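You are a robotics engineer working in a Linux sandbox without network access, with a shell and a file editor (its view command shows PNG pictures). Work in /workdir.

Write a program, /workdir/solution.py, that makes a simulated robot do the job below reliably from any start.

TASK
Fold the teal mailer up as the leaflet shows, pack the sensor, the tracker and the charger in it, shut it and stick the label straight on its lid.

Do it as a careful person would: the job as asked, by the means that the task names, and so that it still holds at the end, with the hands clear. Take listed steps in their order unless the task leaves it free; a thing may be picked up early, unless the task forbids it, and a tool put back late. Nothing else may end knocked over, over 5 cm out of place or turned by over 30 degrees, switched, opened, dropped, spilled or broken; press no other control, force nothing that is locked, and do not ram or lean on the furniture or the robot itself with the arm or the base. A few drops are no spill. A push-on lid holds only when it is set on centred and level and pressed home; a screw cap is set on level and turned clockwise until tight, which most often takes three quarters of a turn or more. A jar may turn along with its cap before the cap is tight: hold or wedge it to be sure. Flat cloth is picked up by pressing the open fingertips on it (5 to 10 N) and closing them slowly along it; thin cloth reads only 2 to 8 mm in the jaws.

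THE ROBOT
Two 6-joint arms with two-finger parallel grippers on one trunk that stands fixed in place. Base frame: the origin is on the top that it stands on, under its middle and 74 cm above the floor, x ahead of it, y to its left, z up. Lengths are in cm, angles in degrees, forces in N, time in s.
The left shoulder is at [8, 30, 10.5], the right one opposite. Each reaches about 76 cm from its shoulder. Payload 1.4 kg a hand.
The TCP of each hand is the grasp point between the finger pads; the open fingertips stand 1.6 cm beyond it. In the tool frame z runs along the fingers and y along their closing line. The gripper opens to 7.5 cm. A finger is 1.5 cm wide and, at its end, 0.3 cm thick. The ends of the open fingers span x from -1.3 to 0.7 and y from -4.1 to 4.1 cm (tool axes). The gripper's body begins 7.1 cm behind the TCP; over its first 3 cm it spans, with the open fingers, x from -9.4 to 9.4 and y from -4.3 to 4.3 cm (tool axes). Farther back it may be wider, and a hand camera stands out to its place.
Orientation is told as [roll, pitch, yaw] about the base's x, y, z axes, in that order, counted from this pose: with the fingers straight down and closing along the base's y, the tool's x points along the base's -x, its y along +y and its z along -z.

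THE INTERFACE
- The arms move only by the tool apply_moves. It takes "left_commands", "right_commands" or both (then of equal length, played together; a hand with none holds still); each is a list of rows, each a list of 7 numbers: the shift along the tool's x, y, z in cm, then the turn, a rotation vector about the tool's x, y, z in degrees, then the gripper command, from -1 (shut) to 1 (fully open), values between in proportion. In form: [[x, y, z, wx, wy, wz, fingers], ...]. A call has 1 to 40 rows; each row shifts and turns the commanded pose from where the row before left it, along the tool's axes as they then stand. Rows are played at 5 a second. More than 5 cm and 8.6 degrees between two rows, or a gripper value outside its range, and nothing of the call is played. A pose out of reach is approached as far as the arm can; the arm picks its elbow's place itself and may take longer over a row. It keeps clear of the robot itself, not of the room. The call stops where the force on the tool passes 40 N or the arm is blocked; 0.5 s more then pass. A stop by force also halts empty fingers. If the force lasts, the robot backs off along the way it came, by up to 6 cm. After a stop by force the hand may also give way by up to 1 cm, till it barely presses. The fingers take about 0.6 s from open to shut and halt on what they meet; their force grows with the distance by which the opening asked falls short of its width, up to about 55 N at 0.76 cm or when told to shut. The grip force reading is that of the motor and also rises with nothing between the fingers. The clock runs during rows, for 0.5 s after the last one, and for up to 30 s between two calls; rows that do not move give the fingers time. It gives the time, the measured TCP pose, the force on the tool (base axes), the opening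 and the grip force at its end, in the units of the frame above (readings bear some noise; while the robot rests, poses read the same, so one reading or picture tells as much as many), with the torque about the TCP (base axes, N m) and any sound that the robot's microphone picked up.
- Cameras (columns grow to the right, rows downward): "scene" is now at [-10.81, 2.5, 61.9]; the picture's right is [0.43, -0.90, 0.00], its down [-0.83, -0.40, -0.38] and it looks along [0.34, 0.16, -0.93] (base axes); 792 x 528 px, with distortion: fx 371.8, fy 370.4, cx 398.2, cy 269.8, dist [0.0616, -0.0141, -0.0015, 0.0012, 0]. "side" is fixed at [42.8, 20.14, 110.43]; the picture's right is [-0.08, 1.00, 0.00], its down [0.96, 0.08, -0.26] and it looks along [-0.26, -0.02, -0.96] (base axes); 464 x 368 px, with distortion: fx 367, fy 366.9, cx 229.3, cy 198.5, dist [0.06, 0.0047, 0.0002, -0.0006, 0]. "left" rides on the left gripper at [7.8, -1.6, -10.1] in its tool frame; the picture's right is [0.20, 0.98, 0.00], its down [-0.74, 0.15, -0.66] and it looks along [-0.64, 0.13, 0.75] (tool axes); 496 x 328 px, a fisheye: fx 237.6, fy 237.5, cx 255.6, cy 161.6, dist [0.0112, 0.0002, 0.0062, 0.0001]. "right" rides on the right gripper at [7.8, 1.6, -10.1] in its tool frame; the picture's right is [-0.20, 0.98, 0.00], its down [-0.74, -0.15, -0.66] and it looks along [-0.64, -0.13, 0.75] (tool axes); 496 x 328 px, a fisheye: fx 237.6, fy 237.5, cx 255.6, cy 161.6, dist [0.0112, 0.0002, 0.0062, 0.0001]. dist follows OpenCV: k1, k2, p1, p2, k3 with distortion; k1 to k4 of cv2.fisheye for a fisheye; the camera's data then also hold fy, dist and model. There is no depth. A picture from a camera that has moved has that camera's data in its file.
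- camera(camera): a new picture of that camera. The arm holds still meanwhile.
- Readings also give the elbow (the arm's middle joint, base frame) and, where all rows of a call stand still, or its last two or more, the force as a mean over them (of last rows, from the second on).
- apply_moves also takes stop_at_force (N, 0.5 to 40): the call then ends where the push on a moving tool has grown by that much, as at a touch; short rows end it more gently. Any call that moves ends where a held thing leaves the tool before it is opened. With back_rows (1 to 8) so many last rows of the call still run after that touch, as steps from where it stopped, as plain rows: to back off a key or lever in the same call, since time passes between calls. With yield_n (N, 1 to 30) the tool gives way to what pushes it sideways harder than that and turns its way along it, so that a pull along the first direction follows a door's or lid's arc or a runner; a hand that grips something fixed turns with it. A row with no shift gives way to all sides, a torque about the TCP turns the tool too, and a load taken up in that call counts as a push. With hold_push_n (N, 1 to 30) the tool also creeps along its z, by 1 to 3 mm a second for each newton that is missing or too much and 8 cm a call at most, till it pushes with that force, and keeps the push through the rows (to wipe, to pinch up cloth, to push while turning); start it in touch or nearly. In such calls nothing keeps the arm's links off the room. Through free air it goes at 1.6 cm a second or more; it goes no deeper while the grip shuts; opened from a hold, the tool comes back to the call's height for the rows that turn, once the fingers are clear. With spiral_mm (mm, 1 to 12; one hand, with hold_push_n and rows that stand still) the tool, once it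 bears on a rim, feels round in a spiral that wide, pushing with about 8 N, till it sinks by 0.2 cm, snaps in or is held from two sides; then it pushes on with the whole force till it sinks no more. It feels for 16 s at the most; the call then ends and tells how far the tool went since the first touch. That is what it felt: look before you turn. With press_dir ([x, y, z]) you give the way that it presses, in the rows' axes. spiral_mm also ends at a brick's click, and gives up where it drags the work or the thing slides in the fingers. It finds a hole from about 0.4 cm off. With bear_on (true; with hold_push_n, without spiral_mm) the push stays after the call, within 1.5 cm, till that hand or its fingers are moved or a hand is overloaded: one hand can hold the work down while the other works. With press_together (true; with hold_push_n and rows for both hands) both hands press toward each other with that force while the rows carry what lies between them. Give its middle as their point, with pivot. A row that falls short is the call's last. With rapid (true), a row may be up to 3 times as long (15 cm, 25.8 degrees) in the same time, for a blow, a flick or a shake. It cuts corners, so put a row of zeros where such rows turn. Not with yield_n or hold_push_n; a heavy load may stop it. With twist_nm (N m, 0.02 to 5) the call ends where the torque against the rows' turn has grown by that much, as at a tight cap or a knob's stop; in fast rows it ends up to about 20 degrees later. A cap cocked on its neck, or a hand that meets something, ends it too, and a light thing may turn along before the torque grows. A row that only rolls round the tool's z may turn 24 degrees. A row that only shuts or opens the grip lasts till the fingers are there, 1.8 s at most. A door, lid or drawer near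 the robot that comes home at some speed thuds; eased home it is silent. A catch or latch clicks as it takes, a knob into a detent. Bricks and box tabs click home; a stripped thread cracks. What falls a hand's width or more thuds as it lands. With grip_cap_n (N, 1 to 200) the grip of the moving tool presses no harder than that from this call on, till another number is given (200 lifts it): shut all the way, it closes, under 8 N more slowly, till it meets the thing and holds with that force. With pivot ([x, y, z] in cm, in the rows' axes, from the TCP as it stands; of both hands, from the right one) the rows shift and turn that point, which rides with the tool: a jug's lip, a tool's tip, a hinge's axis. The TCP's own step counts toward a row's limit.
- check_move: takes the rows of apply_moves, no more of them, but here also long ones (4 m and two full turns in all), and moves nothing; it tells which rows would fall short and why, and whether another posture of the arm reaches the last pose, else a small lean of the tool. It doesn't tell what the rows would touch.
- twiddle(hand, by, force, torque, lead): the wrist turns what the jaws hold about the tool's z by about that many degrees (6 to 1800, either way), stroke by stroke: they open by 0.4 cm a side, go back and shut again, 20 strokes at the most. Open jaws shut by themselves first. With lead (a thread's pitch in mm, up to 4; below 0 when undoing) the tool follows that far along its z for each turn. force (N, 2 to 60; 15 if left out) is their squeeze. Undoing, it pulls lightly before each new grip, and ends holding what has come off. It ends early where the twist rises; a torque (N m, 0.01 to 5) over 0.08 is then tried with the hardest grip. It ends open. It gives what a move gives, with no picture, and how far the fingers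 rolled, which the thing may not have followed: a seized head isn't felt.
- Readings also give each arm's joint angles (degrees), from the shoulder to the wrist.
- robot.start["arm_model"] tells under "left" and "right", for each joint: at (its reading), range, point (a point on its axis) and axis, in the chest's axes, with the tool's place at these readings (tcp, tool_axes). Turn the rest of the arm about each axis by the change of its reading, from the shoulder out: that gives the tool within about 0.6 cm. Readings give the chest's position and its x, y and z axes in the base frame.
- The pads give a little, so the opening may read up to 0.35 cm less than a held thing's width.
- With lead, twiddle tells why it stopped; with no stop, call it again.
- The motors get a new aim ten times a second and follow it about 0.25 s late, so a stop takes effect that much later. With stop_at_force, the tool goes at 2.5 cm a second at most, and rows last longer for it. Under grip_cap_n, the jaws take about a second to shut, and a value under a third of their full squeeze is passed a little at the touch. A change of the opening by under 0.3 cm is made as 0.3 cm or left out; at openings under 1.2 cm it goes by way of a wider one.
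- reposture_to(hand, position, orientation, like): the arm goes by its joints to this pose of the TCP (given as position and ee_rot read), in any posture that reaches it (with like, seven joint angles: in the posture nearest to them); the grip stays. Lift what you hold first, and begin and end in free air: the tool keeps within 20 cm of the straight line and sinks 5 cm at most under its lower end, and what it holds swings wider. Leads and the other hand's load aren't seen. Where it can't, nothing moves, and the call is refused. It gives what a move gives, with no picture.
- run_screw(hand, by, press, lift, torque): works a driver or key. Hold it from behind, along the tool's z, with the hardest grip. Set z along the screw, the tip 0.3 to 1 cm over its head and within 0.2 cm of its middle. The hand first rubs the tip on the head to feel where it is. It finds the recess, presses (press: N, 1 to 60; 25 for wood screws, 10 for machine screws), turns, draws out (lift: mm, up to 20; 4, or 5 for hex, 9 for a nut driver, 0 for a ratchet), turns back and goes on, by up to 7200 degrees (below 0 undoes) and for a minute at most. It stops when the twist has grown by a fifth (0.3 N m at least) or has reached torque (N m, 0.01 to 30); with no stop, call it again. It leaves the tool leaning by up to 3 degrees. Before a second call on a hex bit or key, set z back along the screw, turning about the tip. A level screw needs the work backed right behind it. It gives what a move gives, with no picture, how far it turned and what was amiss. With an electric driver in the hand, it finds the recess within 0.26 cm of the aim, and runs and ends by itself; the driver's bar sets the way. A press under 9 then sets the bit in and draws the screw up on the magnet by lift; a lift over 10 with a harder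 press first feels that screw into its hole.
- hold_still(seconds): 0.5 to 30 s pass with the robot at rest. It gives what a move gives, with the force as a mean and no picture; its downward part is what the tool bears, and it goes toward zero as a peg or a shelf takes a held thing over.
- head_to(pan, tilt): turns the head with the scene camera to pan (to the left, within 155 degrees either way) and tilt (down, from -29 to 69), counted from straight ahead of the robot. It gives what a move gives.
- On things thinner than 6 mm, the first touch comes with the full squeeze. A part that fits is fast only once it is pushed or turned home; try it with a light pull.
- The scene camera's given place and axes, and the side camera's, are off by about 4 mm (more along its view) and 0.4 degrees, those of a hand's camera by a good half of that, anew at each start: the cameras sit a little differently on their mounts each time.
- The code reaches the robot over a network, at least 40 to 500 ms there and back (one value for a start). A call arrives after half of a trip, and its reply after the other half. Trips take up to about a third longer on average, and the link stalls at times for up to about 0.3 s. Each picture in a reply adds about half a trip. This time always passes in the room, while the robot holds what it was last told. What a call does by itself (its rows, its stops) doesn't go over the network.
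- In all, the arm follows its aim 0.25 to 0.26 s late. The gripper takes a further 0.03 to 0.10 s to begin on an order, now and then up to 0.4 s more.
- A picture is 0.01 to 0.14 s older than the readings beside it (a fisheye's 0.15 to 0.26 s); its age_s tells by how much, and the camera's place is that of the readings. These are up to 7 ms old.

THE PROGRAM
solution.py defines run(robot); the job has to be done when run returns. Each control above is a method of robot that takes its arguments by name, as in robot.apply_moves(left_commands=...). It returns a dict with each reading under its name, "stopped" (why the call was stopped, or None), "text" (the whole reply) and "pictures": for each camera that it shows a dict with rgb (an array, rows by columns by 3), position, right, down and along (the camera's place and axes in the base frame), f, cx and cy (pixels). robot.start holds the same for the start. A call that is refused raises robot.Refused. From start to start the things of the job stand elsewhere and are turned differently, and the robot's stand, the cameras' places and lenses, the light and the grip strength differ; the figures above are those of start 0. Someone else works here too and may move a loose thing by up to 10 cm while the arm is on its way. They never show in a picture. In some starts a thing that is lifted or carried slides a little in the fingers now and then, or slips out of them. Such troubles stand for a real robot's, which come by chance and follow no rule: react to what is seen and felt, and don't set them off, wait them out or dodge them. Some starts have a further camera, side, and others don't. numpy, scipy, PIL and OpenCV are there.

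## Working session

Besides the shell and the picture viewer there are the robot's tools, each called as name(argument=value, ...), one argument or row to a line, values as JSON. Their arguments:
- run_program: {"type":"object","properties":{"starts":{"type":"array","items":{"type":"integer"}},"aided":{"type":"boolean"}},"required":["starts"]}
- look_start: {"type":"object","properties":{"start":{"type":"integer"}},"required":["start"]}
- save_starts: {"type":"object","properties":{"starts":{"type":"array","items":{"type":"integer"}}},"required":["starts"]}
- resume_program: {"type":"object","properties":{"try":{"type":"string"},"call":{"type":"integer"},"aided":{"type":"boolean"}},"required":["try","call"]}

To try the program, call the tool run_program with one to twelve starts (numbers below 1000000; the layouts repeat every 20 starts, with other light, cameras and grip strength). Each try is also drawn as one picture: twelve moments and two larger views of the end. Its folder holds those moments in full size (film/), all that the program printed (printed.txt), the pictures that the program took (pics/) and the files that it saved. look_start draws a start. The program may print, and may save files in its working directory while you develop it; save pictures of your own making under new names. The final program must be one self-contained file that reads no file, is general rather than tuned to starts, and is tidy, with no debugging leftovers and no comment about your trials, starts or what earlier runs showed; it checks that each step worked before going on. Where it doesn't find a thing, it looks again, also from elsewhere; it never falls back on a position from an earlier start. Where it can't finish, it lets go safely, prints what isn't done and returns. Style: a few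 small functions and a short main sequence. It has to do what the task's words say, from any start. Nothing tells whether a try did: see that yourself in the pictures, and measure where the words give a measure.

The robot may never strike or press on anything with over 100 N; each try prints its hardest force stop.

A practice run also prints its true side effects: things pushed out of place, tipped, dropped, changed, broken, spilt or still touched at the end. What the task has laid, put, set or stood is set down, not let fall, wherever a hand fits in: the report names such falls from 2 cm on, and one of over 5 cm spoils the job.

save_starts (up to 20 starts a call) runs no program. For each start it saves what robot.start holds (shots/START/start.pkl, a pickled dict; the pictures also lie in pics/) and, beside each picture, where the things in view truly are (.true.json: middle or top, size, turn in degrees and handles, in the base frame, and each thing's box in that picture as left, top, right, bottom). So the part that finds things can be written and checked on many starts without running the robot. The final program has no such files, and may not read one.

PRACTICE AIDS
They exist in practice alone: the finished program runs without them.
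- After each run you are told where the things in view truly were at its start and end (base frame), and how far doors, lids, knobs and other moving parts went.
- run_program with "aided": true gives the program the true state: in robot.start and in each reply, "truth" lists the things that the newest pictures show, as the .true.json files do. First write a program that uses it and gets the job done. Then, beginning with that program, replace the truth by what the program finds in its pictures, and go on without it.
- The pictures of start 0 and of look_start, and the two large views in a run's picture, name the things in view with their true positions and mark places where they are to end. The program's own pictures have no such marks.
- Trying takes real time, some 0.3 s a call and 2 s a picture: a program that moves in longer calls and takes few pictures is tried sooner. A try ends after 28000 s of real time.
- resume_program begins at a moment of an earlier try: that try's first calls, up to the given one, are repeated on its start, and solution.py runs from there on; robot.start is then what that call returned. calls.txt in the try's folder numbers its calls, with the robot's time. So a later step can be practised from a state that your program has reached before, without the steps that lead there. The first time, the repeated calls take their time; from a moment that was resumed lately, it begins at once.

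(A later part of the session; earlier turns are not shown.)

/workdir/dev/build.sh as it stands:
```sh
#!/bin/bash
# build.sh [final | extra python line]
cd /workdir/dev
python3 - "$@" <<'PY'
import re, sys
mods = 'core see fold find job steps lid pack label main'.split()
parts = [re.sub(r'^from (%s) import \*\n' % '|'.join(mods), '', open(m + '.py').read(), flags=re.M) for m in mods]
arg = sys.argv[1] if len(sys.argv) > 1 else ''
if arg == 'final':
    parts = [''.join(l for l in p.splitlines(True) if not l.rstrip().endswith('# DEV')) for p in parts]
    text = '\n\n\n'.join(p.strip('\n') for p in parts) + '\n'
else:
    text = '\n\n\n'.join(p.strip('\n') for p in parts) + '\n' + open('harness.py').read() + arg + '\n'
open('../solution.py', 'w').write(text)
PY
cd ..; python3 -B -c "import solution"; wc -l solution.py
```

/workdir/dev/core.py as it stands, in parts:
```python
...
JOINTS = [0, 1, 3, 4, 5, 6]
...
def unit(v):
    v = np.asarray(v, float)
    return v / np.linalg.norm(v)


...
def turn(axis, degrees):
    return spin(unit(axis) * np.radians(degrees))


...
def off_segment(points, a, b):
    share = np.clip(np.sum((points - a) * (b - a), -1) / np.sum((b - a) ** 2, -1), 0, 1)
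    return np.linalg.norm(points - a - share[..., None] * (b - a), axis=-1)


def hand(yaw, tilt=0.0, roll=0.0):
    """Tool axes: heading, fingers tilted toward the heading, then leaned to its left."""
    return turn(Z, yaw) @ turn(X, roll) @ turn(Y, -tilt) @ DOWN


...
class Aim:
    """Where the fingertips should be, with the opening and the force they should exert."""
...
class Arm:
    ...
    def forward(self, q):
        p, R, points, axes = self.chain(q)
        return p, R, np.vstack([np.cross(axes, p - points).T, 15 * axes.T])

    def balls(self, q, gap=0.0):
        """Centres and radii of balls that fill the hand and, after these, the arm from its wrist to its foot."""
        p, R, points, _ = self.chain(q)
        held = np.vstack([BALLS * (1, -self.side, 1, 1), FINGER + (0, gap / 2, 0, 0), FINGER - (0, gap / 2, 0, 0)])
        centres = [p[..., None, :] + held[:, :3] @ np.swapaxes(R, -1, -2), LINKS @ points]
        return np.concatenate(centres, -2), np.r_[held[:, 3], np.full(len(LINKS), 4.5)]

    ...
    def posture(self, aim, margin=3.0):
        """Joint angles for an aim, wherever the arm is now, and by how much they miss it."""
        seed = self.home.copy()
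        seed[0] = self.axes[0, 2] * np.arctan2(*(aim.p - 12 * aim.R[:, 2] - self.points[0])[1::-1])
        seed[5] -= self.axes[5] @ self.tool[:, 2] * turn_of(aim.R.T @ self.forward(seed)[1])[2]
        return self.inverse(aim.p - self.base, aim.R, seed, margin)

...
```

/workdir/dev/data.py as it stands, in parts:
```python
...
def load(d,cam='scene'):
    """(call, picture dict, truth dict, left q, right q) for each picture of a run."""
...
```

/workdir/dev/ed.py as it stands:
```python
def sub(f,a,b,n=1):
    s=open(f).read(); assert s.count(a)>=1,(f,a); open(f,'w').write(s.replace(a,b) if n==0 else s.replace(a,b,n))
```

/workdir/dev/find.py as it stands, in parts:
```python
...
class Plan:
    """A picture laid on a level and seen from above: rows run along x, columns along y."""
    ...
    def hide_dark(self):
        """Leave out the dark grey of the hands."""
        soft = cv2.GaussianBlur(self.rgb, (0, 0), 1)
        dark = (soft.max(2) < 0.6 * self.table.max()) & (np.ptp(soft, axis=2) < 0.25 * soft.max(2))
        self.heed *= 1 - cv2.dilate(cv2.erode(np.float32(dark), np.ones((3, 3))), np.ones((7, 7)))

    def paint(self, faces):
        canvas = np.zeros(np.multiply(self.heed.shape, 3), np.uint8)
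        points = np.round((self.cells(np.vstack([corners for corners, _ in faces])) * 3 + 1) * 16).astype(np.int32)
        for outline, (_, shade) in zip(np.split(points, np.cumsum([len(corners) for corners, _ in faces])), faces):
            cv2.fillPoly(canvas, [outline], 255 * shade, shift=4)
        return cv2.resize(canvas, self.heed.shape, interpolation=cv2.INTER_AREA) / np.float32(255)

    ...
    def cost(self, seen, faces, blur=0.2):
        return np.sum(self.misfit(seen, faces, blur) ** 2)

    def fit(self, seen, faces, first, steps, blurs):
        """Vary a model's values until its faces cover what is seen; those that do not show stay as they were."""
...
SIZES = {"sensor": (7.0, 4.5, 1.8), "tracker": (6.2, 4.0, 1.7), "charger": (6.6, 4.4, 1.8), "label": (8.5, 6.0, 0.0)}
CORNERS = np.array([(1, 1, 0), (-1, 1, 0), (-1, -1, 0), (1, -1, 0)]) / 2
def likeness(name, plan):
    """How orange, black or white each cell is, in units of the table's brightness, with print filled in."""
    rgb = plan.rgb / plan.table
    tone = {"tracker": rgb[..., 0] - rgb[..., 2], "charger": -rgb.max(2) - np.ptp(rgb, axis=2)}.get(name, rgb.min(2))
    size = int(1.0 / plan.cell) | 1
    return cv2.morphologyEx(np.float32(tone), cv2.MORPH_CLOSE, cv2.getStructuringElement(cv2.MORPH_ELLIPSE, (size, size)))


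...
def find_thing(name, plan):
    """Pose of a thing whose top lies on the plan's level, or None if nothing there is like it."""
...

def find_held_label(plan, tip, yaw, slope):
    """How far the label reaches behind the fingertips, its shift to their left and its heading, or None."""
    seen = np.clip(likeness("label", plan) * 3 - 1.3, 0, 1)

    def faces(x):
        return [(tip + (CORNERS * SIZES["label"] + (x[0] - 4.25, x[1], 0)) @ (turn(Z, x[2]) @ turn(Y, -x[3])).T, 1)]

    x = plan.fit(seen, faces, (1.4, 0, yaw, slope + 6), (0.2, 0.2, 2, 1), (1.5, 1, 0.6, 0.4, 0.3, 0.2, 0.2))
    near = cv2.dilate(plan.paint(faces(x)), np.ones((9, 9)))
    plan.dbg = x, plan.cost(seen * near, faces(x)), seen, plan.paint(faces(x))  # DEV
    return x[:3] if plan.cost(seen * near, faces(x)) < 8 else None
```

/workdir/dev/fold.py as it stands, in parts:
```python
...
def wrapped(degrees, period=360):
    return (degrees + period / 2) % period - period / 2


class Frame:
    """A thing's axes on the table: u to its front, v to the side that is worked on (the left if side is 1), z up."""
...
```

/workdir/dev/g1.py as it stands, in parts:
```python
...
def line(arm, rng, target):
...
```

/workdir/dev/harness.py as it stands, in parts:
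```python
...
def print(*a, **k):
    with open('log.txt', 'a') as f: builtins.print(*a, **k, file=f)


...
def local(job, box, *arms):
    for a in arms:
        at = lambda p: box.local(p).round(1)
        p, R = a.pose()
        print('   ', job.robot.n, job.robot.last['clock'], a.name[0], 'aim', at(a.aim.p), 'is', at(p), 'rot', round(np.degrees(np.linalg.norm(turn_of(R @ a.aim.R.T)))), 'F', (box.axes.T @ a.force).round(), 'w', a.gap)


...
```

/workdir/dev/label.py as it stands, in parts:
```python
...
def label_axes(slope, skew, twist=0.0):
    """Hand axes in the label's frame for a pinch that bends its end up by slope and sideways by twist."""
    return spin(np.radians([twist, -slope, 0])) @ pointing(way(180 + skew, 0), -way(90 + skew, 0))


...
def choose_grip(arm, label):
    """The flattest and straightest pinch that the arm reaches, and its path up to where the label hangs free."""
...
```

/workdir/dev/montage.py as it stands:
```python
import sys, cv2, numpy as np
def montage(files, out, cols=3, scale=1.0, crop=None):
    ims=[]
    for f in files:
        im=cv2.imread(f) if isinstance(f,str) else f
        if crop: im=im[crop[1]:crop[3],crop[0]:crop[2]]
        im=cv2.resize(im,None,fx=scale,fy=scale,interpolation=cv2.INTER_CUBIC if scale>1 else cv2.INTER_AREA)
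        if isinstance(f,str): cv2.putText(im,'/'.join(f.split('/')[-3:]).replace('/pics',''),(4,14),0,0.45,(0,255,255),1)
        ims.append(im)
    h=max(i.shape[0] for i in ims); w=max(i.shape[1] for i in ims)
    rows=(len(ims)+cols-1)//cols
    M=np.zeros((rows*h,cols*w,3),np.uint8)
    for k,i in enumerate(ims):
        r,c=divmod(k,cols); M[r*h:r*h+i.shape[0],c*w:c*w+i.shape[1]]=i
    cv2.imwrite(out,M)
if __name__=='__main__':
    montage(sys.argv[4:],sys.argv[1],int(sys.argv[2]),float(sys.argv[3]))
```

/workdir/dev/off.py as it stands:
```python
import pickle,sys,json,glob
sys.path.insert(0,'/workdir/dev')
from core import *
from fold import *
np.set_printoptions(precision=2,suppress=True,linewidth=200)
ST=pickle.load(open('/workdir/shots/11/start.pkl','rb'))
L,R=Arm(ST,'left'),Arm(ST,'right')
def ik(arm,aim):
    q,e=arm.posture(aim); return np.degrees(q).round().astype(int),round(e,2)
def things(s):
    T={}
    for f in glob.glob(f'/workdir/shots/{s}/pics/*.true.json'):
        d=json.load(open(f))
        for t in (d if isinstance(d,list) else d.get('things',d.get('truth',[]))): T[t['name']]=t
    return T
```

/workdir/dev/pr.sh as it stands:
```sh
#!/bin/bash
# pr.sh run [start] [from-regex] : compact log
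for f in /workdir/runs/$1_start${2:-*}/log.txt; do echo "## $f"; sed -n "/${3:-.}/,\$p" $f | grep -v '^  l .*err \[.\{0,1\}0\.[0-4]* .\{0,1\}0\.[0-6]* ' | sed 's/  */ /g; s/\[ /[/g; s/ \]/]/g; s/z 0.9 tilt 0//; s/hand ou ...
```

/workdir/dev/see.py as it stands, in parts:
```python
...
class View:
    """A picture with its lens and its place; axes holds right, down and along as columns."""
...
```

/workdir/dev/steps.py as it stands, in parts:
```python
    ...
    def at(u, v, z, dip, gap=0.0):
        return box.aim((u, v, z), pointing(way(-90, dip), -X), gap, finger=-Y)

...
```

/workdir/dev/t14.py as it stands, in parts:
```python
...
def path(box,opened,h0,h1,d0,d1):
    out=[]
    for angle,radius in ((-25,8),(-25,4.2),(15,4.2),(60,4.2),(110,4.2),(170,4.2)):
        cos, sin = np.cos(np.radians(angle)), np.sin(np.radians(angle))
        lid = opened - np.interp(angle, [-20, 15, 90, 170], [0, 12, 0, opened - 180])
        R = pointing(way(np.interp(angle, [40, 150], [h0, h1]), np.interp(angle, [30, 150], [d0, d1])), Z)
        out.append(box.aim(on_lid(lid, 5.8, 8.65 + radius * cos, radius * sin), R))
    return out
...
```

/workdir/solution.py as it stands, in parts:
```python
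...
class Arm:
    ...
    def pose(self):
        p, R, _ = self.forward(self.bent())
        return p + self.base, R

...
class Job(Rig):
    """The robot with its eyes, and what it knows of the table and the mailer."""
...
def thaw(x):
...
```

View /tmp/m.png

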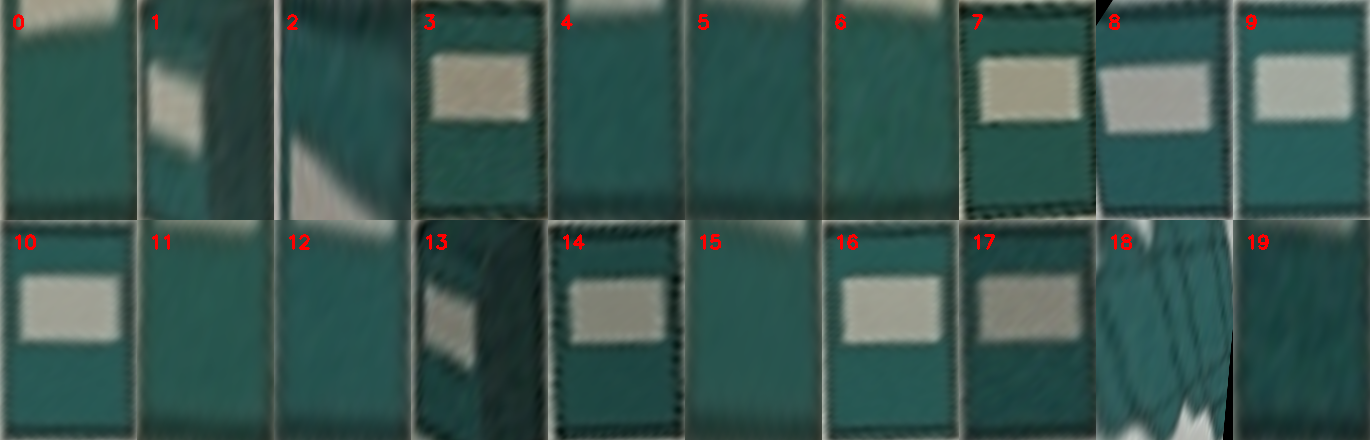

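```bash
cd /workdir; for s in 14 2 19 7; do echo "# $s"; dev/pr.sh 045 $s | sed -n '/== 4.2/,/== 5.3/p' | sed 's/stops so far: [0-9], the hardest at [0-9]* N//' | grep -v -E '^ ! [0-9]+ [0-9.]+ *$|more\)|^==|pinch 0.[12]' | cut -c1-150; done; cd dev; cat > u3.py <<'E'
from off import *
import label as LB
for s in range(20):
    t=things(s)['label']; f=Frame(*t['centre'][:2],wrapped(t['yaw']-90,180))
    try: g,p=LB.choose_grip(L,f)
    except Stuck: g=None
    print(s,t['centre'],t['yaw'],round(f.yaw),g)
E
python3 u3.py
```

```text
# 14
grip left 0 [0. -0.17 -0.98] 3 3
 pinch 0.0
Starting this step again: the card is not between the fingers.
 L 297 617.4 [0.7] [35. 0.8 -1.2] err [-0.3 -0.1 -0.2] lid -48/-48? (top- 90/83)
 AGAIN 2 the mailer could not be put in place
grip left 0 [0. -0.17 -0.98] 3 3
 307 633.5 l aim [31.7 4. 3.] err [-0.1 0. 0.2] [-0. 0. 0.] F [1. -2. 3.] w 0.23
 L 310 639.3 [0.9] [27.4 -0.1 44.4] err [-0.1 -0.2 -0.6] lid -48/-48 (top- 90/83) (inner- 90/96)
 319 661.6 r aim [24.9 -10.6 11.6] err [-0.1 -0.2 -0.1] [-1. 1. -0.] F [1. 3. 2.] w 0.2
 T 320 box [27.3 0. 43.] z 0.2 tilt 0 lid -47 wing- 153
 L 326 684.8 [0.8] [27.2 -0.2 43.1] err [-0.2 -0.2 -0.9] lid -46/-47 wing- 92/91 (top- 90/83) (inner- 90/96)
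grip right 0 [0. 0.17 -0.98] 5 5
 336 706.1 r aim [31.7 -4. 3.] err [0.1 0.1 0.2] [0. -0. -0.] F [2. 1. 2.] w 0.2
 L 339 712.0 [0.8] [27.3 0. -45.2] err [-0.2 -0.2 -0.2] lid -46/-47 (top- 90/83)
 348 734.2 l aim [25.1 10.4 11.7] err [-0.2 0. -0.1] [-1. 1. 0.] F [-1. -4. 1.] w 0.2
 T 349 box [27.2 0.5 -45.] z 0.3 tilt 1 lid -45 wing+ 152 top- 83 inner- 96
 L 355 756.9 [0.6] [27.1 0.5 -44.5] err [-0.2 -0.1 0.5] lid -45/-46 wing+ 92/91 (top- 90/83)
 362 777.4 r aim [22.2 9.6 14.3] err [0.1 0.2 0.] [-1. -1. 0.] F [1. 1. 1.] w 0.2
 T 363 box [26.5 1.9 -44.] z 0.2 tilt 0 lid -41 tuck 130 top- 83
 L 368 797.5 [0.7] [25.7 2.6 -43.7] err [-0.2 -0.1 0.3] lid -38/-40 tuck 72/73
# 2
grip left 0 [0. -0.17 -0.98] 3 3
 pinch 0.0
Starting this step again: the card is not between the fingers.
 L 307 721.6 [3.3, 2.8, 3.1, 3.1] [35.8 -0.6 2.3] err [0.1 -0. 0.3] lid -41/-40?
 AGAIN 2 the mailer could not be put in place
grip left 0 [0. -0.17 -0.98] 3 3
 317 742.9 l aim [32.3 4. 3.] err [0.1 -0.2 0.3] [-1. -0. 0.] F [1. 1. 2.] w 0.19
 L 320 749.3 [0.7] [28.7 -0.2 45.2] err [0.2 -0.1 0.2] lid -41/-40
 329 774.5 r aim [26.8 -10.2 12.] err [0.1 0.6 -0.1] [1. 0. -1.] F [-0. 6. 3.] w 0.19
 T 330 box [28.4 -0.2 46.] z 0.2 tilt 0 lid -42 wing- 151
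 ? IK right 1.3 [40. 15. 70. 88. 91. -7.]
 ? IK right 0.4 [-10. -1. 99. 72. 88. -10.]
 L 336 799.5 [0.8] [28.6 -0.4 45.4] err [0.1 -0.2 -0.6] lid -42/-42 wing- 91/91
grip right 0 [0. 0.17 -0.98] 6 6
 348 825.5 r aim [32.3 -4. 3.] err [0.2 -0.1 -0.1] [-0. -0. 0.] F [-1. 0. 3.] w 0.19
 L 351 832.0 [0.8] [28.2 -0.2 -44.2] err [0.1 -0. 0.8] lid -42/-41
 362 859.9 l aim [26.2 9.8 12.] err [-0.2 -0.5 0.2] [-2. 0. 1.] F [-0. -5. 3.] w 0.19
 T 363 box [28.1 -0.4 -44.] z 0.2 tilt 1 lid -42 wing+ 152
 ? IK left 0.9 [43. 16. 69. 89. 91. -3.]
 L 369 884.8 [0.7] [28.5 -0.2 -43.1] err [0.3 0. 0.9] lid -41/-40 wing+ 91/91
 377 906.7 r aim [23.8 8.3 14.6] err [-0. -0.1 0.4] [0. -0. -1.] F [1. 1. 3.] w 0.19
 T 378 box [27.6 0.8 -41.] z 0.2 tilt 0 lid -35 tuck 129
 L 383 928.5 [0.9] [27.9 1.2 -41.7] err [0.2 -0.1 0.3] lid -34/-34 tuck 74/74
# 19
grip left 0 [0. -0.17 -0.98] 3 3
 302 731.3 l aim [31.8 4. 3.] err [0.1 -0. 0.1] [0. -0. 0.] F [3. -2. 3.] w 0.2
 L 305 737.8 [0.7] [27.6 -0. 44.7] err [-0.2 -0.4 -0.3] lid -46/-45
 314 763.8 r aim [25.4 -10.3 11.7] err [-0.1 0.3 0.1] [1. 0. 1.] F [-0. 5. 4.] w 0.2
 T 315 box [27.6 0.3 45.] z 0.2 tilt 0 lid -47 wing- 153
 L 321 788.7 [0.6] [27.4 -0.2 44.5] err [-0.3 -0.4 -0.5] lid -46/-47 wing- 91/91
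grip right 0 [0. 0.17 -0.98] 5 5
 332 814.5 r aim [31.8 -4. 3.] err [-0. -0.1 0.1] [-0. 0. -0.] F [1. 1. 2.] w 0.2
 L 335 820.9 [0.8] [27.8 -0.3 -44.8] err [-0.2 -0.3 0.2] lid -46/-46
 344 847.0 l aim [25.5 10. 11.7] err [-0.2 0.2 0.1] [0. 1. -0.] F [1. -4. 2.] w 0.2
 T 345 box [28. 0. -43.] z 0.2 tilt 0 lid -45 wing+ 153
 L 351 871.9 [0.6] [27.9 -0.1 -43.8] err [-0.2 -0.2 0.2] lid -45/-46 wing+ 92/92
 359 897.0 r aim [22.8 8.9 14.2] err [0.3 0.1 -0.] [-1. -1. -0.] F [1. 1. 3.] w 0.2
 T 360 box [27.7 1.2 -42.] z 0.3 tilt 1 lid -40 tuck 129
 L 365 919.4 [1.0] [27.1 1.4 -43.] err [-0.3 -0.3 1.] lid -36/-38 tuck 72/72
# 7
grip left 0 [0. -0.17 -0.98] 3 3
 296 696.9 l aim [31.6 4. 3.] err [0.1 0.3 0.1] [1. -0. 0.] F [4. -4. 7.] w 0.21
 L 299 703.8 [0.9] [27.5 0.3 44.7] err [-0.2 0.1 -1.3] lid -47/-46 (top+ 90/81)
 310 731.5 r aim [25.2 -10.1 11.7] err [-0.2 0.2 -0.] [0. -0. -1.] F [-0. 5. 3.] w 0.21
 T 311 box [27.7 0.4 44.] z 0.2 tilt 0 lid -48 top+ 81 inner+ 98 wing- 153
 ? IK right 0.5 [39. 11. 75. 83. 91. -7.]
 L 317 755.8 [0.7] [27.7 0.4 43.3] err [-0.1 0.1 -0.7] lid -46/-46 wing- 91/91 (top+ 90/81)
grip right 0 [0. 0.17 -0.98] 5 5
 328 780.5 r aim [31.6 -4. 3.] err [-0.2 -0.1 0.] [-0. 0. 0.] F [1. 4. 3.] w 0.21
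 L 331 786.8 [0.7] [27. -0.1 -44.8] err [-0.2 0.2 0.2] lid -46/-46 (top+ 90/81) (inner+ 90/98)
 341 812.7 l aim [24.8 10.2 11.8] err [-0.3 -0.2 -0.] [-2. -0. 1.] F [1. -5. 2.] w 0.21
 T 342 box [27. 0. -44.] z 0.2 tilt 0 lid -47 wing+ 151
 ? IK left 0.7 [41. 12. 75. 83. 91. -5.]
 L 348 837.5 [0.6] [26.8 0.2 -44.1] err [-0.2 0.2 -0.1] lid -45/-46 wing+ 91/91 (top+ 90/81) (inner+ 90/98)
 357 862.5 r aim [21.7 9.3 14.2] err [0. -0.2 -0.2] [-1. -1. -1.] F [1. 0. 3.] w 0.21
 T 358 box [26.5 0.4 -44.] z 0.2 tilt 0 lid -43 tuck 132 top+ 81 inner+ 98
 L 363 884.0 [0.8] [26. 1.6 -43.7] err [-0.2 0.2 0.3] lid -38/-40 tuck 74/74 (top+ 90/81) (inner+ 90/98)
0 [14.0, 58.0, 7.5] 71.0 -19 (20, -30, 0)
1 [9.0, 60.7, 7.5] 99.0 9 (30, -30, 0)
2 [11.5, 49.9, 7.5] 62.0 -28 (30, -15, 0)
3 [4.3, 49.1, 7.5] 64.0 -26 (40, 0, 0)
4 [-1.4, 56.8, 7.5] 100.0 10 (25, -15, 0)
5 [5.5, 50.1, 7.5] 108.0 18 (30, -45, 0)
6 [13.8, 54.4, 7.5] 126.0 36 (70, -15, 0)
7 [10.2, 59.8, 7.5] 126.0 36 (50, -45, 0)
8 [3.2, 50.4, 7.5] 85.0 -5 (30, -15, 0)
9 [16.9, 51.1, 7.5] 88.0 -2 (35, -45, 0)
10 [2.0, 48.1, 7.5] 85.0 -5 (30, -15, 0)
11 [13.2, 53.2, 7.5] 119.0 29 (50, -45, 0)
12 [14.9, 51.8, 7.5] 59.0 -31 (25, -15, 0)
13 [9.3, 58.4, 7.5] 89.0 -1 (20, -30, 0)
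14 [3.7, 45.2, 7.5] 58.0 -32 (65, 30, 0)
15 [7.7, 57.5, 7.5] 51.0 -39 (15, 0, 0)
16 [-0.7, 49.0, 7.5] 57.0 -33 (40, 30, 0)
17 [9.1, 49.6, 7.5] 72.0 -18 (20, -30, 0)
18 [19.6, 56.1, 7.5] 70.0 -20 (25, -30, 0)
19 [8.6, 51.9, 7.5] 65.0 -25 (20, -15, 0)
```

```bash
cd /workdir; for s in 14 2 19; do sed -n '/== 4.2/,/== 5.1/p' runs/045_start$s/log.txt | head -9 | cut -c1-160; done; sed -n 287,298p runs/045_start14/calls.txt; python3 - <<'E'
import glob
for s in (14,2): print(sorted(f.split('/')[-1] for f in glob.glob(f'runs/045_start{s}/pics/*.png') if 300<int(f.split('/')[-1][:3])<345))
E
```

```text
== 4.2 a side wall has not locked call 288 t 601.0 cpu 51
grip left 0 [ 0.   -0.17 -0.98] 3 3
  l 290 605.3 [0.6] [32.5  0.5 -1.8] err [-0.2 -0.2  0.2]
    pinch 0.0
Starting this step again: the card is not between the fingers.
  L 297 617.4 [0.7] [35.   0.8 -1.2] err [-0.3 -0.1 -0.2] lid -48/-48? (top- 90/83)
  AGAIN 2 the mailer could not be put in place
grip left 0 [ 0.   -0.17 -0.98] 3 3
  l 299 622.1 [0.8] [35.   0.8 -1.1] err [-0.3 -0.1 -0.1]
== 4.2 a side wall has not locked call 298 t 702.2 cpu 54
grip left 0 [ 0.   -0.17 -0.98] 3 3
  l 300 706.9 [2.9, 2.9, 2.8, 2.8] [33.6 -0.6  0.4] err [ 0.2 -0.   0.4]
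    pinch 0.0
Starting this step again: the card is not between the fingers.
  L 307 721.6 [3.3, 2.8, 3.1, 3.1] [35.8 -0.6  2.3] err [ 0.1 -0.   0.3] lid -41/-40?
  AGAIN 2 the mailer could not be put in place
grip left 0 [ 0.   -0.17 -0.98] 3 3
  l 309 728.3 [2.8, 2.8, 2.8, 2.9] [35.8 -0.6  2.3] err [0.1 0.  0.3]
== 4.2 a side wall has not locked call 293 t 713.4 cpu 48
grip left 0 [ 0.   -0.17 -0.98] 3 3
  l 295 717.9 [0.5] [32.6 -0.3  1.4] err [-0.1 -0.3  0.4]
    pinch 0.2
    302 731.3  l aim [31.8  4.   3. ] err [ 0.1 -0.   0.1] [ 0. -0.  0.] F [ 3. -2.  3.] w 0.2
  L 305 737.8 [0.7] [27.6 -0.  44.7] err [-0.2 -0.4 -0.3] lid -46/-45
  l 307 743.0 [0.6] [27.6 -0.  44.7] err [-0.2 -0.4 -0.3]
    pinch 0.27
  l 311 753.0 [0.6] [27.5 -0.2 44.8] err [-0.1 -0.4 -0.2]
287 599.3 s camera
288 601.0 s hold_still
289 605.3 s apply_moves
290 605.4 s camera
291 607.1 s apply_moves
292 608.1 s apply_moves
293 609.1 s apply_moves
294 610.7 s apply_moves
295 613.3 s apply_moves
296 617.4 s apply_moves
297 617.4 s camera
298 622.1 s apply_moves
['303_side.png', '308_side.png', '313_side.png', '319_scene.png', '322_scene.png', '329_scene.png', '331_scene.png', '342_scene.png', '344_scene.png']
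['320_side.png', '326_side.png', '333_scene.png', '336_scene.png', '343_scene.png']
```

```bash
cd /workdir; python3 - <<'E'
import sys; sys.path.insert(0,'dev')
from montage import montage
montage([f'runs/045_start14/pics/{n}_scene.png' for n in (319,322,329,331)]+[f'runs/045_start2/pics/{n}_scene.png' for n in (333,336,343)],'/tmp/m.png',4,1.6,(270,20,510,260))
import pickle,numpy as np
from off import *
for s,n in ((14,290),(14,299),(2,300),(19,295)):
    for e in pickle.load(open(f'runs/045_start{s}/log.pkl','rb')):
        if e[0]==n: print(s,e[0],e[3],L.forward(np.radians(e[3])[JOINTS])[0])
E
```

```text
14 290 [44.4, 36.7, 0.0, 57.9, 78.5, 80.8, -46.7] [36.75  0.09  9.64]
14 299 [41.3, 44.6, 0.0, 46.3, 82.7, 80.8, -47.8] [40.07  0.33  8.87]
2 300 [46.4, 40.0, 0.0, 51.8, 78.1, 82.0, -48.0] [37.73 -2.46  9.97]
19 295 [45.0, 38.5, 0.0, 56.6, 78.0, 82.6, -41.3] [36.93 -0.31  8.93]
```

View /tmp/m.png

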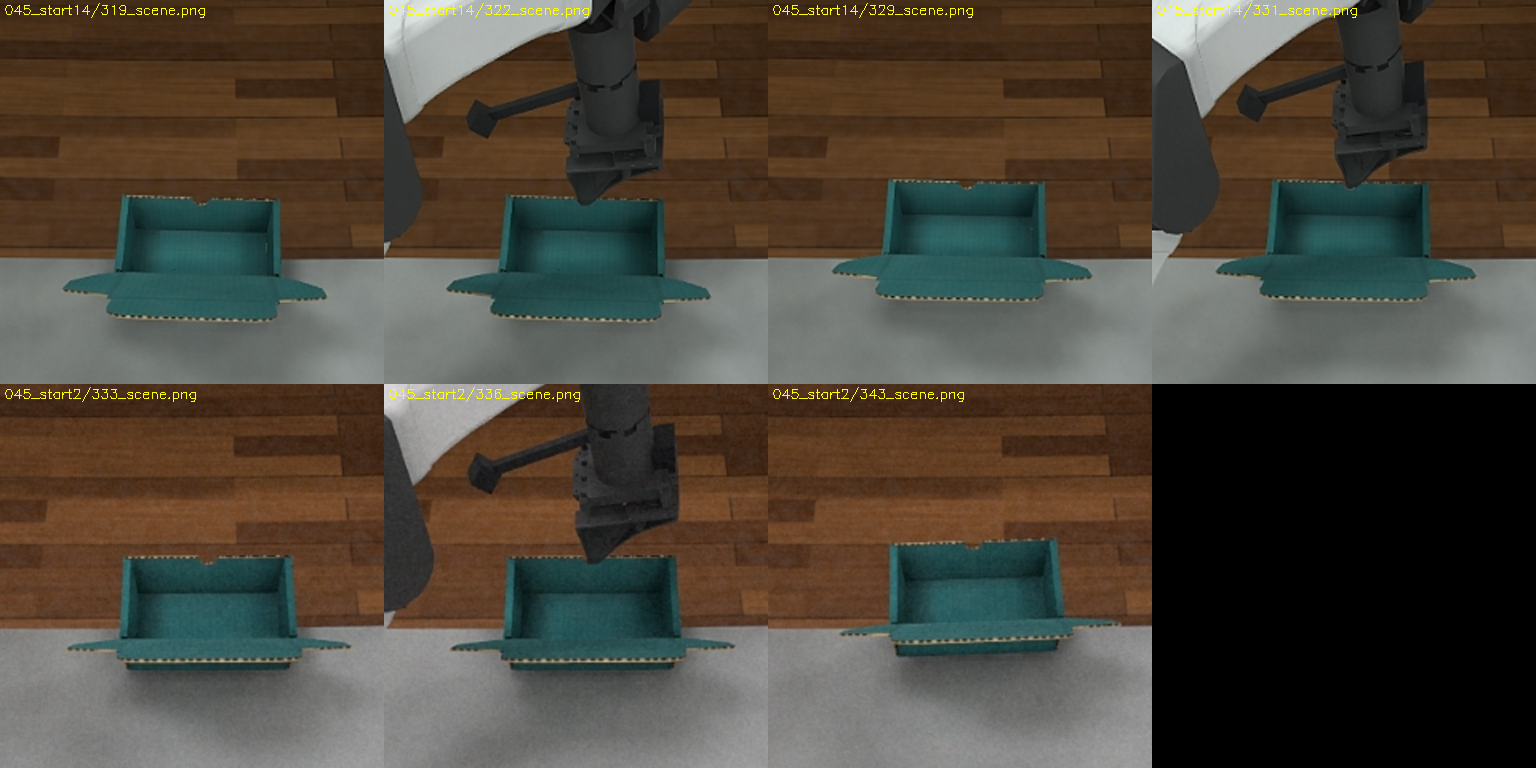

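```bash
cd /workdir/dev; cat > u4.py <<'E'
from off import *
from find import *
def load(f):
    j=json.load(open(f[:-4]+'.json')); j['rgb']=cv2.imread(f)[...,::-1].copy(); return View(j)
out=[]
for f in [f'../runs/045_start9/pics/{n}_left.png' for n in (448,451)]+sorted(glob.glob('../runs/045_start2/pics/*_left.png'))[4:]+sorted(glob.glob('../runs/045_start7/pics/*_left.png'))[4:]:
    v=load(f); p=Plan(v,(10,50),26,7.5,0.15); t=find_thing('label',p)
    print(f,t and (t.x,t.y,t.yaw),np.round(p.dbg[:4],2),p.table)
    out.append(p.rgb[...,::-1].clip(0,255).astype(np.uint8))
cv2.imwrite('/tmp/m.png',np.hstack(out[:4]))
E
python3 u4.py
```

```text
../runs/045_start9/pics/448_left.png None [0.49 1.25 0.61 7.83] [198. 195. 185.]
../runs/045_start9/pics/451_left.png None [ 0.42  1.23  0.63 15.6 ] [203. 200. 190.]
../runs/045_start2/pics/015_left.png None [ 0.16  0.55  0.31 12.09] [181. 179. 174.]
../runs/045_start2/pics/423_left.png None [0.73 1.34 0.51 5.73] [170. 166. 161.]
../runs/045_start2/pics/529_left.png None [0.74 1.34 0.52 5.11] [176. 173. 167.]
../runs/045_start7/pics/015_left.png None [ 0.16  0.55  0.32 12.63] [173. 177. 169.]
../runs/045_start7/pics/399_left.png None [0.64 1.39 0.66 4.41] [180. 183. 173.]
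../runs/045_start7/pics/499_left.png None [0.64 1.39 0.65 4.28] [167. 169. 160.]
```

```bash
cd /workdir/dev; cat > u5.py <<'E'
from off import *
eye=np.array([-10.8,2.5,61.9])
for name,aim in [('aside',Aim((33,34,13),hand(0,10))),('a',Aim((42,12,22),hand(-25,35))),('b',Aim((48,20,14),hand(-15,25))),('c',Aim((45,5,22),hand(-35,35))),('d',Aim((55,20,12),hand(-10,30))),('e',Aim((33,18,22),hand(-25,35)))]:
    q,e=L.posture(aim); c,r=L.balls(q); out=[]
    for s in range(20):
        t=things(s)['label']; f=Frame(*t['centre'][:2],t['yaw']-90)
        out.append(min((off_segment(c,eye,f.at(k*(8.5,6,0)+(0,0,7.5)))-r).min() for k in np.array([(1, 1, 0), (-1, 1, 0), (-1, -1, 0), (1, -1, 0)]) / 2))
    print(name,round(e,2),np.round(out).astype(int))
E
python3 u5.py
```

```text
aside 0.0 [-1  1 -2  2  6  1 -2  1  2 -4  3 -2 -3  1  1  2  5 -1 -4  0]
a 0.0 [ 2  5  0  4  9  3  1  4  5 -2  5  1  0  4  3  5  7  1 -1  2]
b 0.0 [ 5  8  2  6 12  6  5  8  7  1  6  4  2  7  4  8  9  3  2  5]
c 0.0 [ 7 10  4  6 13  7  6 10  7  3  7  6  4  9  4  9  9  4  4  6]
d 0.0 [ 7 11  4  6 13  7  7 11  7  3  7  6  4  9  4 10  8  4  4  6]
e 0.0 [-3 -4 -3 -3  1 -4 -4 -3 -2 -4 -1 -4 -4 -4 -3 -4  0 -4 -4 -3]
```

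```bash
cd /workdir/dev; cat > u6.py <<'E'
from off import *
import label as LB
eye=np.array([-10.8,2.5,61.9])
for skew in (-45,-30,-15,0,15,30):
  for hd0 in (125,110,95):
    out=[]
    for slope in (10,20,30):
        yaw=hd0-max(skew,0)
        sh=Frame(31,-1,yaw); d=sh.local(eye)-(0,0,17)
        roll=-np.degrees(np.arctan2(d[1],d[2]))
        A=turn(X,roll)@turn(Y,-slope)
        a=sh.aim((0,0,17),A@LB.label_axes(0,skew))
        q,e=L.posture(a); c,r=L.balls(q)
        pts=a.p+np.array([(u,v,0) for u in (-7,-4,-1) for v in (-3,0,3)])@(sh.axes@A).T
        vis=[(off_segment(c,eye,p)-r).min() for p in pts]
        n=(sh.axes@A@turn(Y,-8))[:,2]
        out.append(f"s{slope} roll {roll:.0f} {np.degrees(q).round().astype(int)} e{e:.1f} vis {np.sum(np.array(vis)>0)} n.d {n@unit(eye-a.p):.2f}")
    print(skew,hd0,' | '.join(out))
E
python3 u6.py
```

```text
-45 125 s10 roll -36 [  38  -19  147  -14   49 -115] e5.9 vis 9 n.d 0.72 | s20 roll -36 [  44  -19  135   11   62 -115] e5.0 vis 9 n.d 0.59 | s30 roll -36 [  47  -15  123   28   69 -115] e3.8 vis 8 n.d 0.44
-45 110 s10 roll -40 [ 23  31  86  85  22 115] e8.6 vis 9 n.d 0.82 | s20 roll -40 [  38  -19  142   -5   49 -115] e8.8 vis 9 n.d 0.71 | s30 roll -40 [  47  -16  125   25   68 -115] e7.8 vis 9 n.d 0.58
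-45 95 s10 roll -43 [ 25  32  79  85  30 115] e7.1 vis 9 n.d 0.91 | s20 roll -43 [ 25  35  72  85  33 115] e10.5 vis 9 n.d 0.82 | s30 roll -43 [  40  -18  136    8   53 -115] e11.6 vis 9 n.d 0.71
-30 125 s10 roll -36 [  46  -22  151  -18   67 -115] e4.1 vis 9 n.d 0.72 | s20 roll -36 [  51  -22  140    3   77 -115] e3.2 vis 9 n.d 0.59 | s30 roll -36 [  54  -18  130   18   83 -115] e1.9 vis 7 n.d 0.44
-30 110 s10 roll -40 [  34   -7  157  -51   38 -115] e6.8 vis 9 n.d 0.82 | s20 roll -40 [  45  -22  146   -8   64 -115] e6.9 vis 9 n.d 0.71 | s30 roll -40 [  52  -19  132   16   79 -115] e5.9 vis 9 n.d 0.58
-30 95 s10 roll -43 [ 23  27  95  85  18 115] e5.8 vis 9 n.d 0.91 | s20 roll -43 [ 23  28  91  85  21 115] e8.4 vis 9 n.d 0.82 | s30 roll -43 [  45  -21  140    2   65 -115] e9.5 vis 9 n.d 0.71
-15 125 s10 roll -36 [  55  -21  155  -29   86 -115] e2.8 vis 9 n.d 0.72 | s20 roll -36 [  59  -22  146   -9   95 -115] e1.8 vis 9 n.d 0.59 | s30 roll -36 [  61  -19  137    6  100 -115] e0.5 vis 7 n.d 0.44
-15 110 s10 roll -40 [  42  -12  161  -51   58 -115] e5.4 vis 9 n.d 0.82 | s20 roll -40 [  52  -23  150  -16   80 -115] e5.3 vis 9 n.d 0.71 | s30 roll -40 [  58  -21  139    5   93 -115] e4.4 vis 9 n.d 0.58
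-15 95 s10 roll -43 [ 23  26 105  76   7 115] e7.4 vis 9 n.d 0.91 | s20 roll -43 [  35   -5  159  -59   42 -115] e7.5 vis 9 n.d 0.82 | s30 roll -43 [  51  -23  146   -7   77 -115] e7.8 vis 9 n.d 0.71
0 125 s10 roll -36 [  64  -13  158  -44  106 -115] e2.3 vis 9 n.d 0.72 | s20 roll -36 [  67  -15  150  -25  114 -115] e1.3 vis 9 n.d 0.59 | s30 roll -36 [  69  -15  143  -11  120 -115] e0.0 vis 8 n.d 0.44
0 110 s10 roll -40 [  51  -10  164  -60   79 -115] e4.5 vis 9 n.d 0.82 | s20 roll -40 [  60  -19  154  -28   97 -115] e4.4 vis 9 n.d 0.71 | s30 roll -40 [  65  -19  144   -9  109 -115] e3.5 vis 8 n.d 0.58
0 95 s10 roll -43 [  38   11  163  -85   48 -115] e5.6 vis 9 n.d 0.91 | s20 roll -43 [  44   -8  163  -61   63 -115] e6.3 vis 9 n.d 0.82 | s30 roll -43 [  57  -22  151  -18   91 -115] e6.5 vis 9 n.d 0.71
15 125 s10 roll -40 [  61   -1  164  -72   99 -115] e4.3 vis 9 n.d 0.82 | s20 roll -40 [  67  -11  156  -43  115 -115] e4.2 vis 9 n.d 0.71 | s30 roll -40 [  71  -11  147  -24  125 -115] e3.4 vis 9 n.d 0.58
15 110 s10 roll -43 [  46    5  166  -85   68 -115] e4.5 vis 9 n.d 0.91 | s20 roll -43 [  53   -4  165  -69   83 -115] e5.6 vis 9 n.d 0.82 | s30 roll -43 [  64  -17  154  -32  106 -115] e6.0 vis 9 n.d 0.71
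15 95 s10 roll -43 [  35    9  161  -85   41 -115] e4.0 vis 9 n.d 0.97 | s20 roll -43 [  42   14  166  -85   58 -115] e8.7 vis 9 n.d 0.91 | s30 roll -43 [  44    2  165  -79   62 -115] e7.0 vis 9 n.d 0.82
30 125 s10 roll -43 [  58    6  165  -85   92 -115] e5.1 vis 9 n.d 0.91 | s20 roll -43 [  62    4  164  -80  102 -115] e5.7 vis 9 n.d 0.82 | s30 roll -43 [  70   -8  155  -45  122 -115] e6.1 vis 9 n.d 0.71
30 110 s10 roll -43 [  45    5  165  -85   64 -115] e4.7 vis 9 n.d 0.97 | s20 roll -43 [  49    5  166  -85   73 -115] e5.3 vis 9 n.d 0.91 | s30 roll -43 [  53    6  166  -85   83 -115] e6.7 vis 9 n.d 0.82
30 95 s10 roll -41 [ 23  25 107  68   5 115] e8.8 vis 9 n.d 1.00 | s20 roll -41 [  37    8  162  -85   46 -115] e4.4 vis 9 n.d 0.97 | s30 roll -41 [  47   16  169  -85   69 -115] e12.1 vis 9 n.d 0.91
```

```bash
cd /workdir/dev; python3 - <<'E'
from ed import sub
sub('find.py','''def find_held_label(plan, tip, yaw, slope):
    """How far the label reaches behind the fingertips, its shift to their left and its heading, or None."""
    seen = np.clip(likeness("label", plan) * 3 - 1.3, 0, 1)

    def faces(x):
        return [(tip + (CORNERS * SIZES["label"] + (x[0] - 4.25, x[1], 0)) @ (turn(Z, x[2]) @ turn(Y, -x[3])).T, 1)]

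    x = plan.fit(seen, faces, (1.4, 0, yaw, slope + 6), (0.2, 0.2, 2, 1), (1.5, 1, 0.6, 0.4, 0.3, 0.2, 0.2))
    near = cv2.dilate(plan.paint(faces(x)), np.ones((9, 9)))
    plan.dbg = x, plan.cost(seen * near, faces(x)), seen, plan.paint(faces(x))  # DEV
    return x[:3] if plan.cost(seen * near, faces(x)) < 8 else None
''','''def find_held_label(plan, tip, axes):
    """How far the label reaches behind the fingertips, its shift to their left and its turn from these axes, or None."""
    seen = np.clip(likeness("label", plan) * 3 - 1.3, 0, 1)

    def faces(x):
        return [(tip + (CORNERS * SIZES["label"] + (x[0] - 4.25, x[1], 0)) @ (axes @ turn(Z, x[2]) @ turn(Y, -x[3])).T, 1)]

    x = plan.fit(seen, faces, (1.4, 0, 0, 6), (0.2, 0.2, 2, 0.5), (1.5, 1, 0.6, 0.4, 0.3, 0.2, 0.2))
    near = cv2.dilate(plan.paint(faces(x)), np.ones((9, 9)))
    plan.dbg = x, plan.cost(seen * near, faces(x)), seen, plan.paint(faces(x))  # DEV
    return x[:3] if plan.cost(seen * near, faces(x)) < 5 < np.sum(seen * near * plan.heed) * plan.cell ** 2 else None
''')
E
cat > replay.py <<'E'
"""offline helper: job from a checkpoint, with the pictures of that run"""
import sys,pickle,glob,json,importlib.util,os
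import numpy as np, cv2
os.chdir('/tmp')
spec=importlib.util.spec_from_file_location('sol','/workdir/solution.py'); S=importlib.util.module_from_spec(spec); spec.loader.exec_module(S)
def load(f):
    j=json.load(open(f[:-4]+'.json')); j['rgb']=cv2.imread(f)[...,::-1].copy(); return S.View(j)
class Shots:
    def __init__(s,run):
        s.dir=f'/workdir/runs/{run}'; s.log=pickle.load(open(s.dir+'/log.pkl','rb'))
        s.files=[f for f in sorted(glob.glob(s.dir+'/pics/*.png')) if not f.split('/')[-1].startswith('000')]
    def job(s,ck,n):
        job=S.Job.__new__(S.Job); job.__dict__.update(S.thaw(pickle.load(open(f'{s.dir}/ck_{ck}.pkl','rb'))[3])); job.arms=job.left,job.right
        k=[e[0] for e in s.log].index(n); e=s.log[k]
        job.left.q,job.right.q=(np.radians(q)[S.JOINTS] for q in e[3:5])
        job.picture=lambda name: load(s.files[k]); job.T={t['name']:t for t in e[2] or []}
        return job
E
cat > u7.py <<'E'
from replay import *
import re
out=[]
for s in (11,14,4,7,2,19):
    sh=Shots(f'045_start{s}'); line=[l for l in open(sh.dir+'/log.txt') if l.startswith('  H')][0]; n=int(line.split()[1])
    job=sh.job('7_1',n); shown=S.Frame(job.edge-3,job.box.y+5,job.box.yaw+180)
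    plan=job.plan((shown.x+3,shown.y),14,13); plan.hide_dark()
    r=S.find_held_label(plan,job.left.pose()[0],shown.axes@S.turn(S.Y,-30))
    print(s,r,plan.dbg[:2],'|',line.strip(), job.T.get('label'))
    out.append(np.vstack([plan.rgb[...,::-1],np.dstack([plan.heed*60,plan.dbg[2]*255,plan.dbg[3]*255])]).clip(0,255).astype(np.uint8))
cv2.imwrite('/tmp/m.png',cv2.resize(np.hstack(out),None,fx=1.8,fy=1.8))
E
./build.sh; python3 u7.py
```

```text
1708 solution.py
11 [ 0.93  0.31 -0.37] (array([ 0.93,  0.31, -0.37,  4.34]), np.float32(0.2279841)) | H 550 [  1.    0.2 123.9  33.7] 0.1 shown 126 true [-2.5  0.3 -2.1] -1 37 {'name': 'label', 'centre': [32.2, -3.2, 13.6], 'size': [6.0, 8.5, 0.0], 'yaw': -145.0, 'tilt': 37, 'foot_top_z': [11.1, 16.1]}
14 [ 0.8  -0.08 10.1 ] (array([ 0.8 , -0.08, 10.1 ,  3.91]), np.float32(0.16306934)) | H 490 [ 1.2 -0.2 99.1 30.5] 1.0 shown 95 true [-2.6 -0.6 -1.8] 10 36 {'name': 'label', 'centre': [31.7, -3.1, 14.6], 'size': [6.0, 8.5, 0.0], 'yaw': -165.0, 'tilt': 36, 'foot_top_z': [11.9, 17.4]}
4 [ 0.99 -1.02  1.36] (array([ 0.99, -1.02,  1.36,  4.14]), np.float32(0.09614141)) | H 501 [  1.3  -1.2 122.5  33.3] 0.2 shown 124 true [-2.4 -0.9 -1.7] 0 36 {'name': 'label', 'centre': [33.3, -2.1, 14.0], 'size': [6.0, 8.5, 0.0], 'yaw': -146.0, 'tilt': 36, 'foot_top_z': [11.6, 16.5]}
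7 [ 0.8  -1.4   2.42] (array([ 0.8 , -1.4 ,  2.42,  4.76]), np.float32(0.08909483)) | H 475 [  1.   -1.4 125.8  33.9] 0.1 shown 124 true [-2.8 -1.4 -1.8] 3 36 {'name': 'label', 'centre': [33.0, -2.1, 13.9], 'size': [6.0, 8.5, 0.0], 'yaw': -143.0, 'tilt': 36, 'foot_top_z': [11.4, 16.4]}
2 [ 1.36 -0.6   2.7 ] (array([ 1.36, -0.6 ,  2.7 ,  5.04]), np.float32(0.10981004)) | H 501 [  1.9  -0.8 122.1  33.2] 0.2 shown 125 true [-1.9 -0.4 -1.4] 0 36 {'name': 'label', 'centre': [33.1, -2.3, 14.8], 'size': [6.0, 8.5, 0.0], 'yaw': -145.0, 'tilt': 36, 'foot_top_z': [12.3, 17.2]}
19 None (array([ 3.94, -2.86, 12.55,  8.84]), np.float32(1.0086162)) | H 471 [  1.7  -0.4 148.   51.1] 0.1 shown 125 true [ 56.7 -12.   -9.1] 30 0 {'name': 'label', 'centre': [8.6, 51.9, 7.5], 'size': [6.0, 8.5, 0.0], 'yaw': 65.0, 'tilt': 0, 'foot_top_z': [7.4, 7.6]}
```

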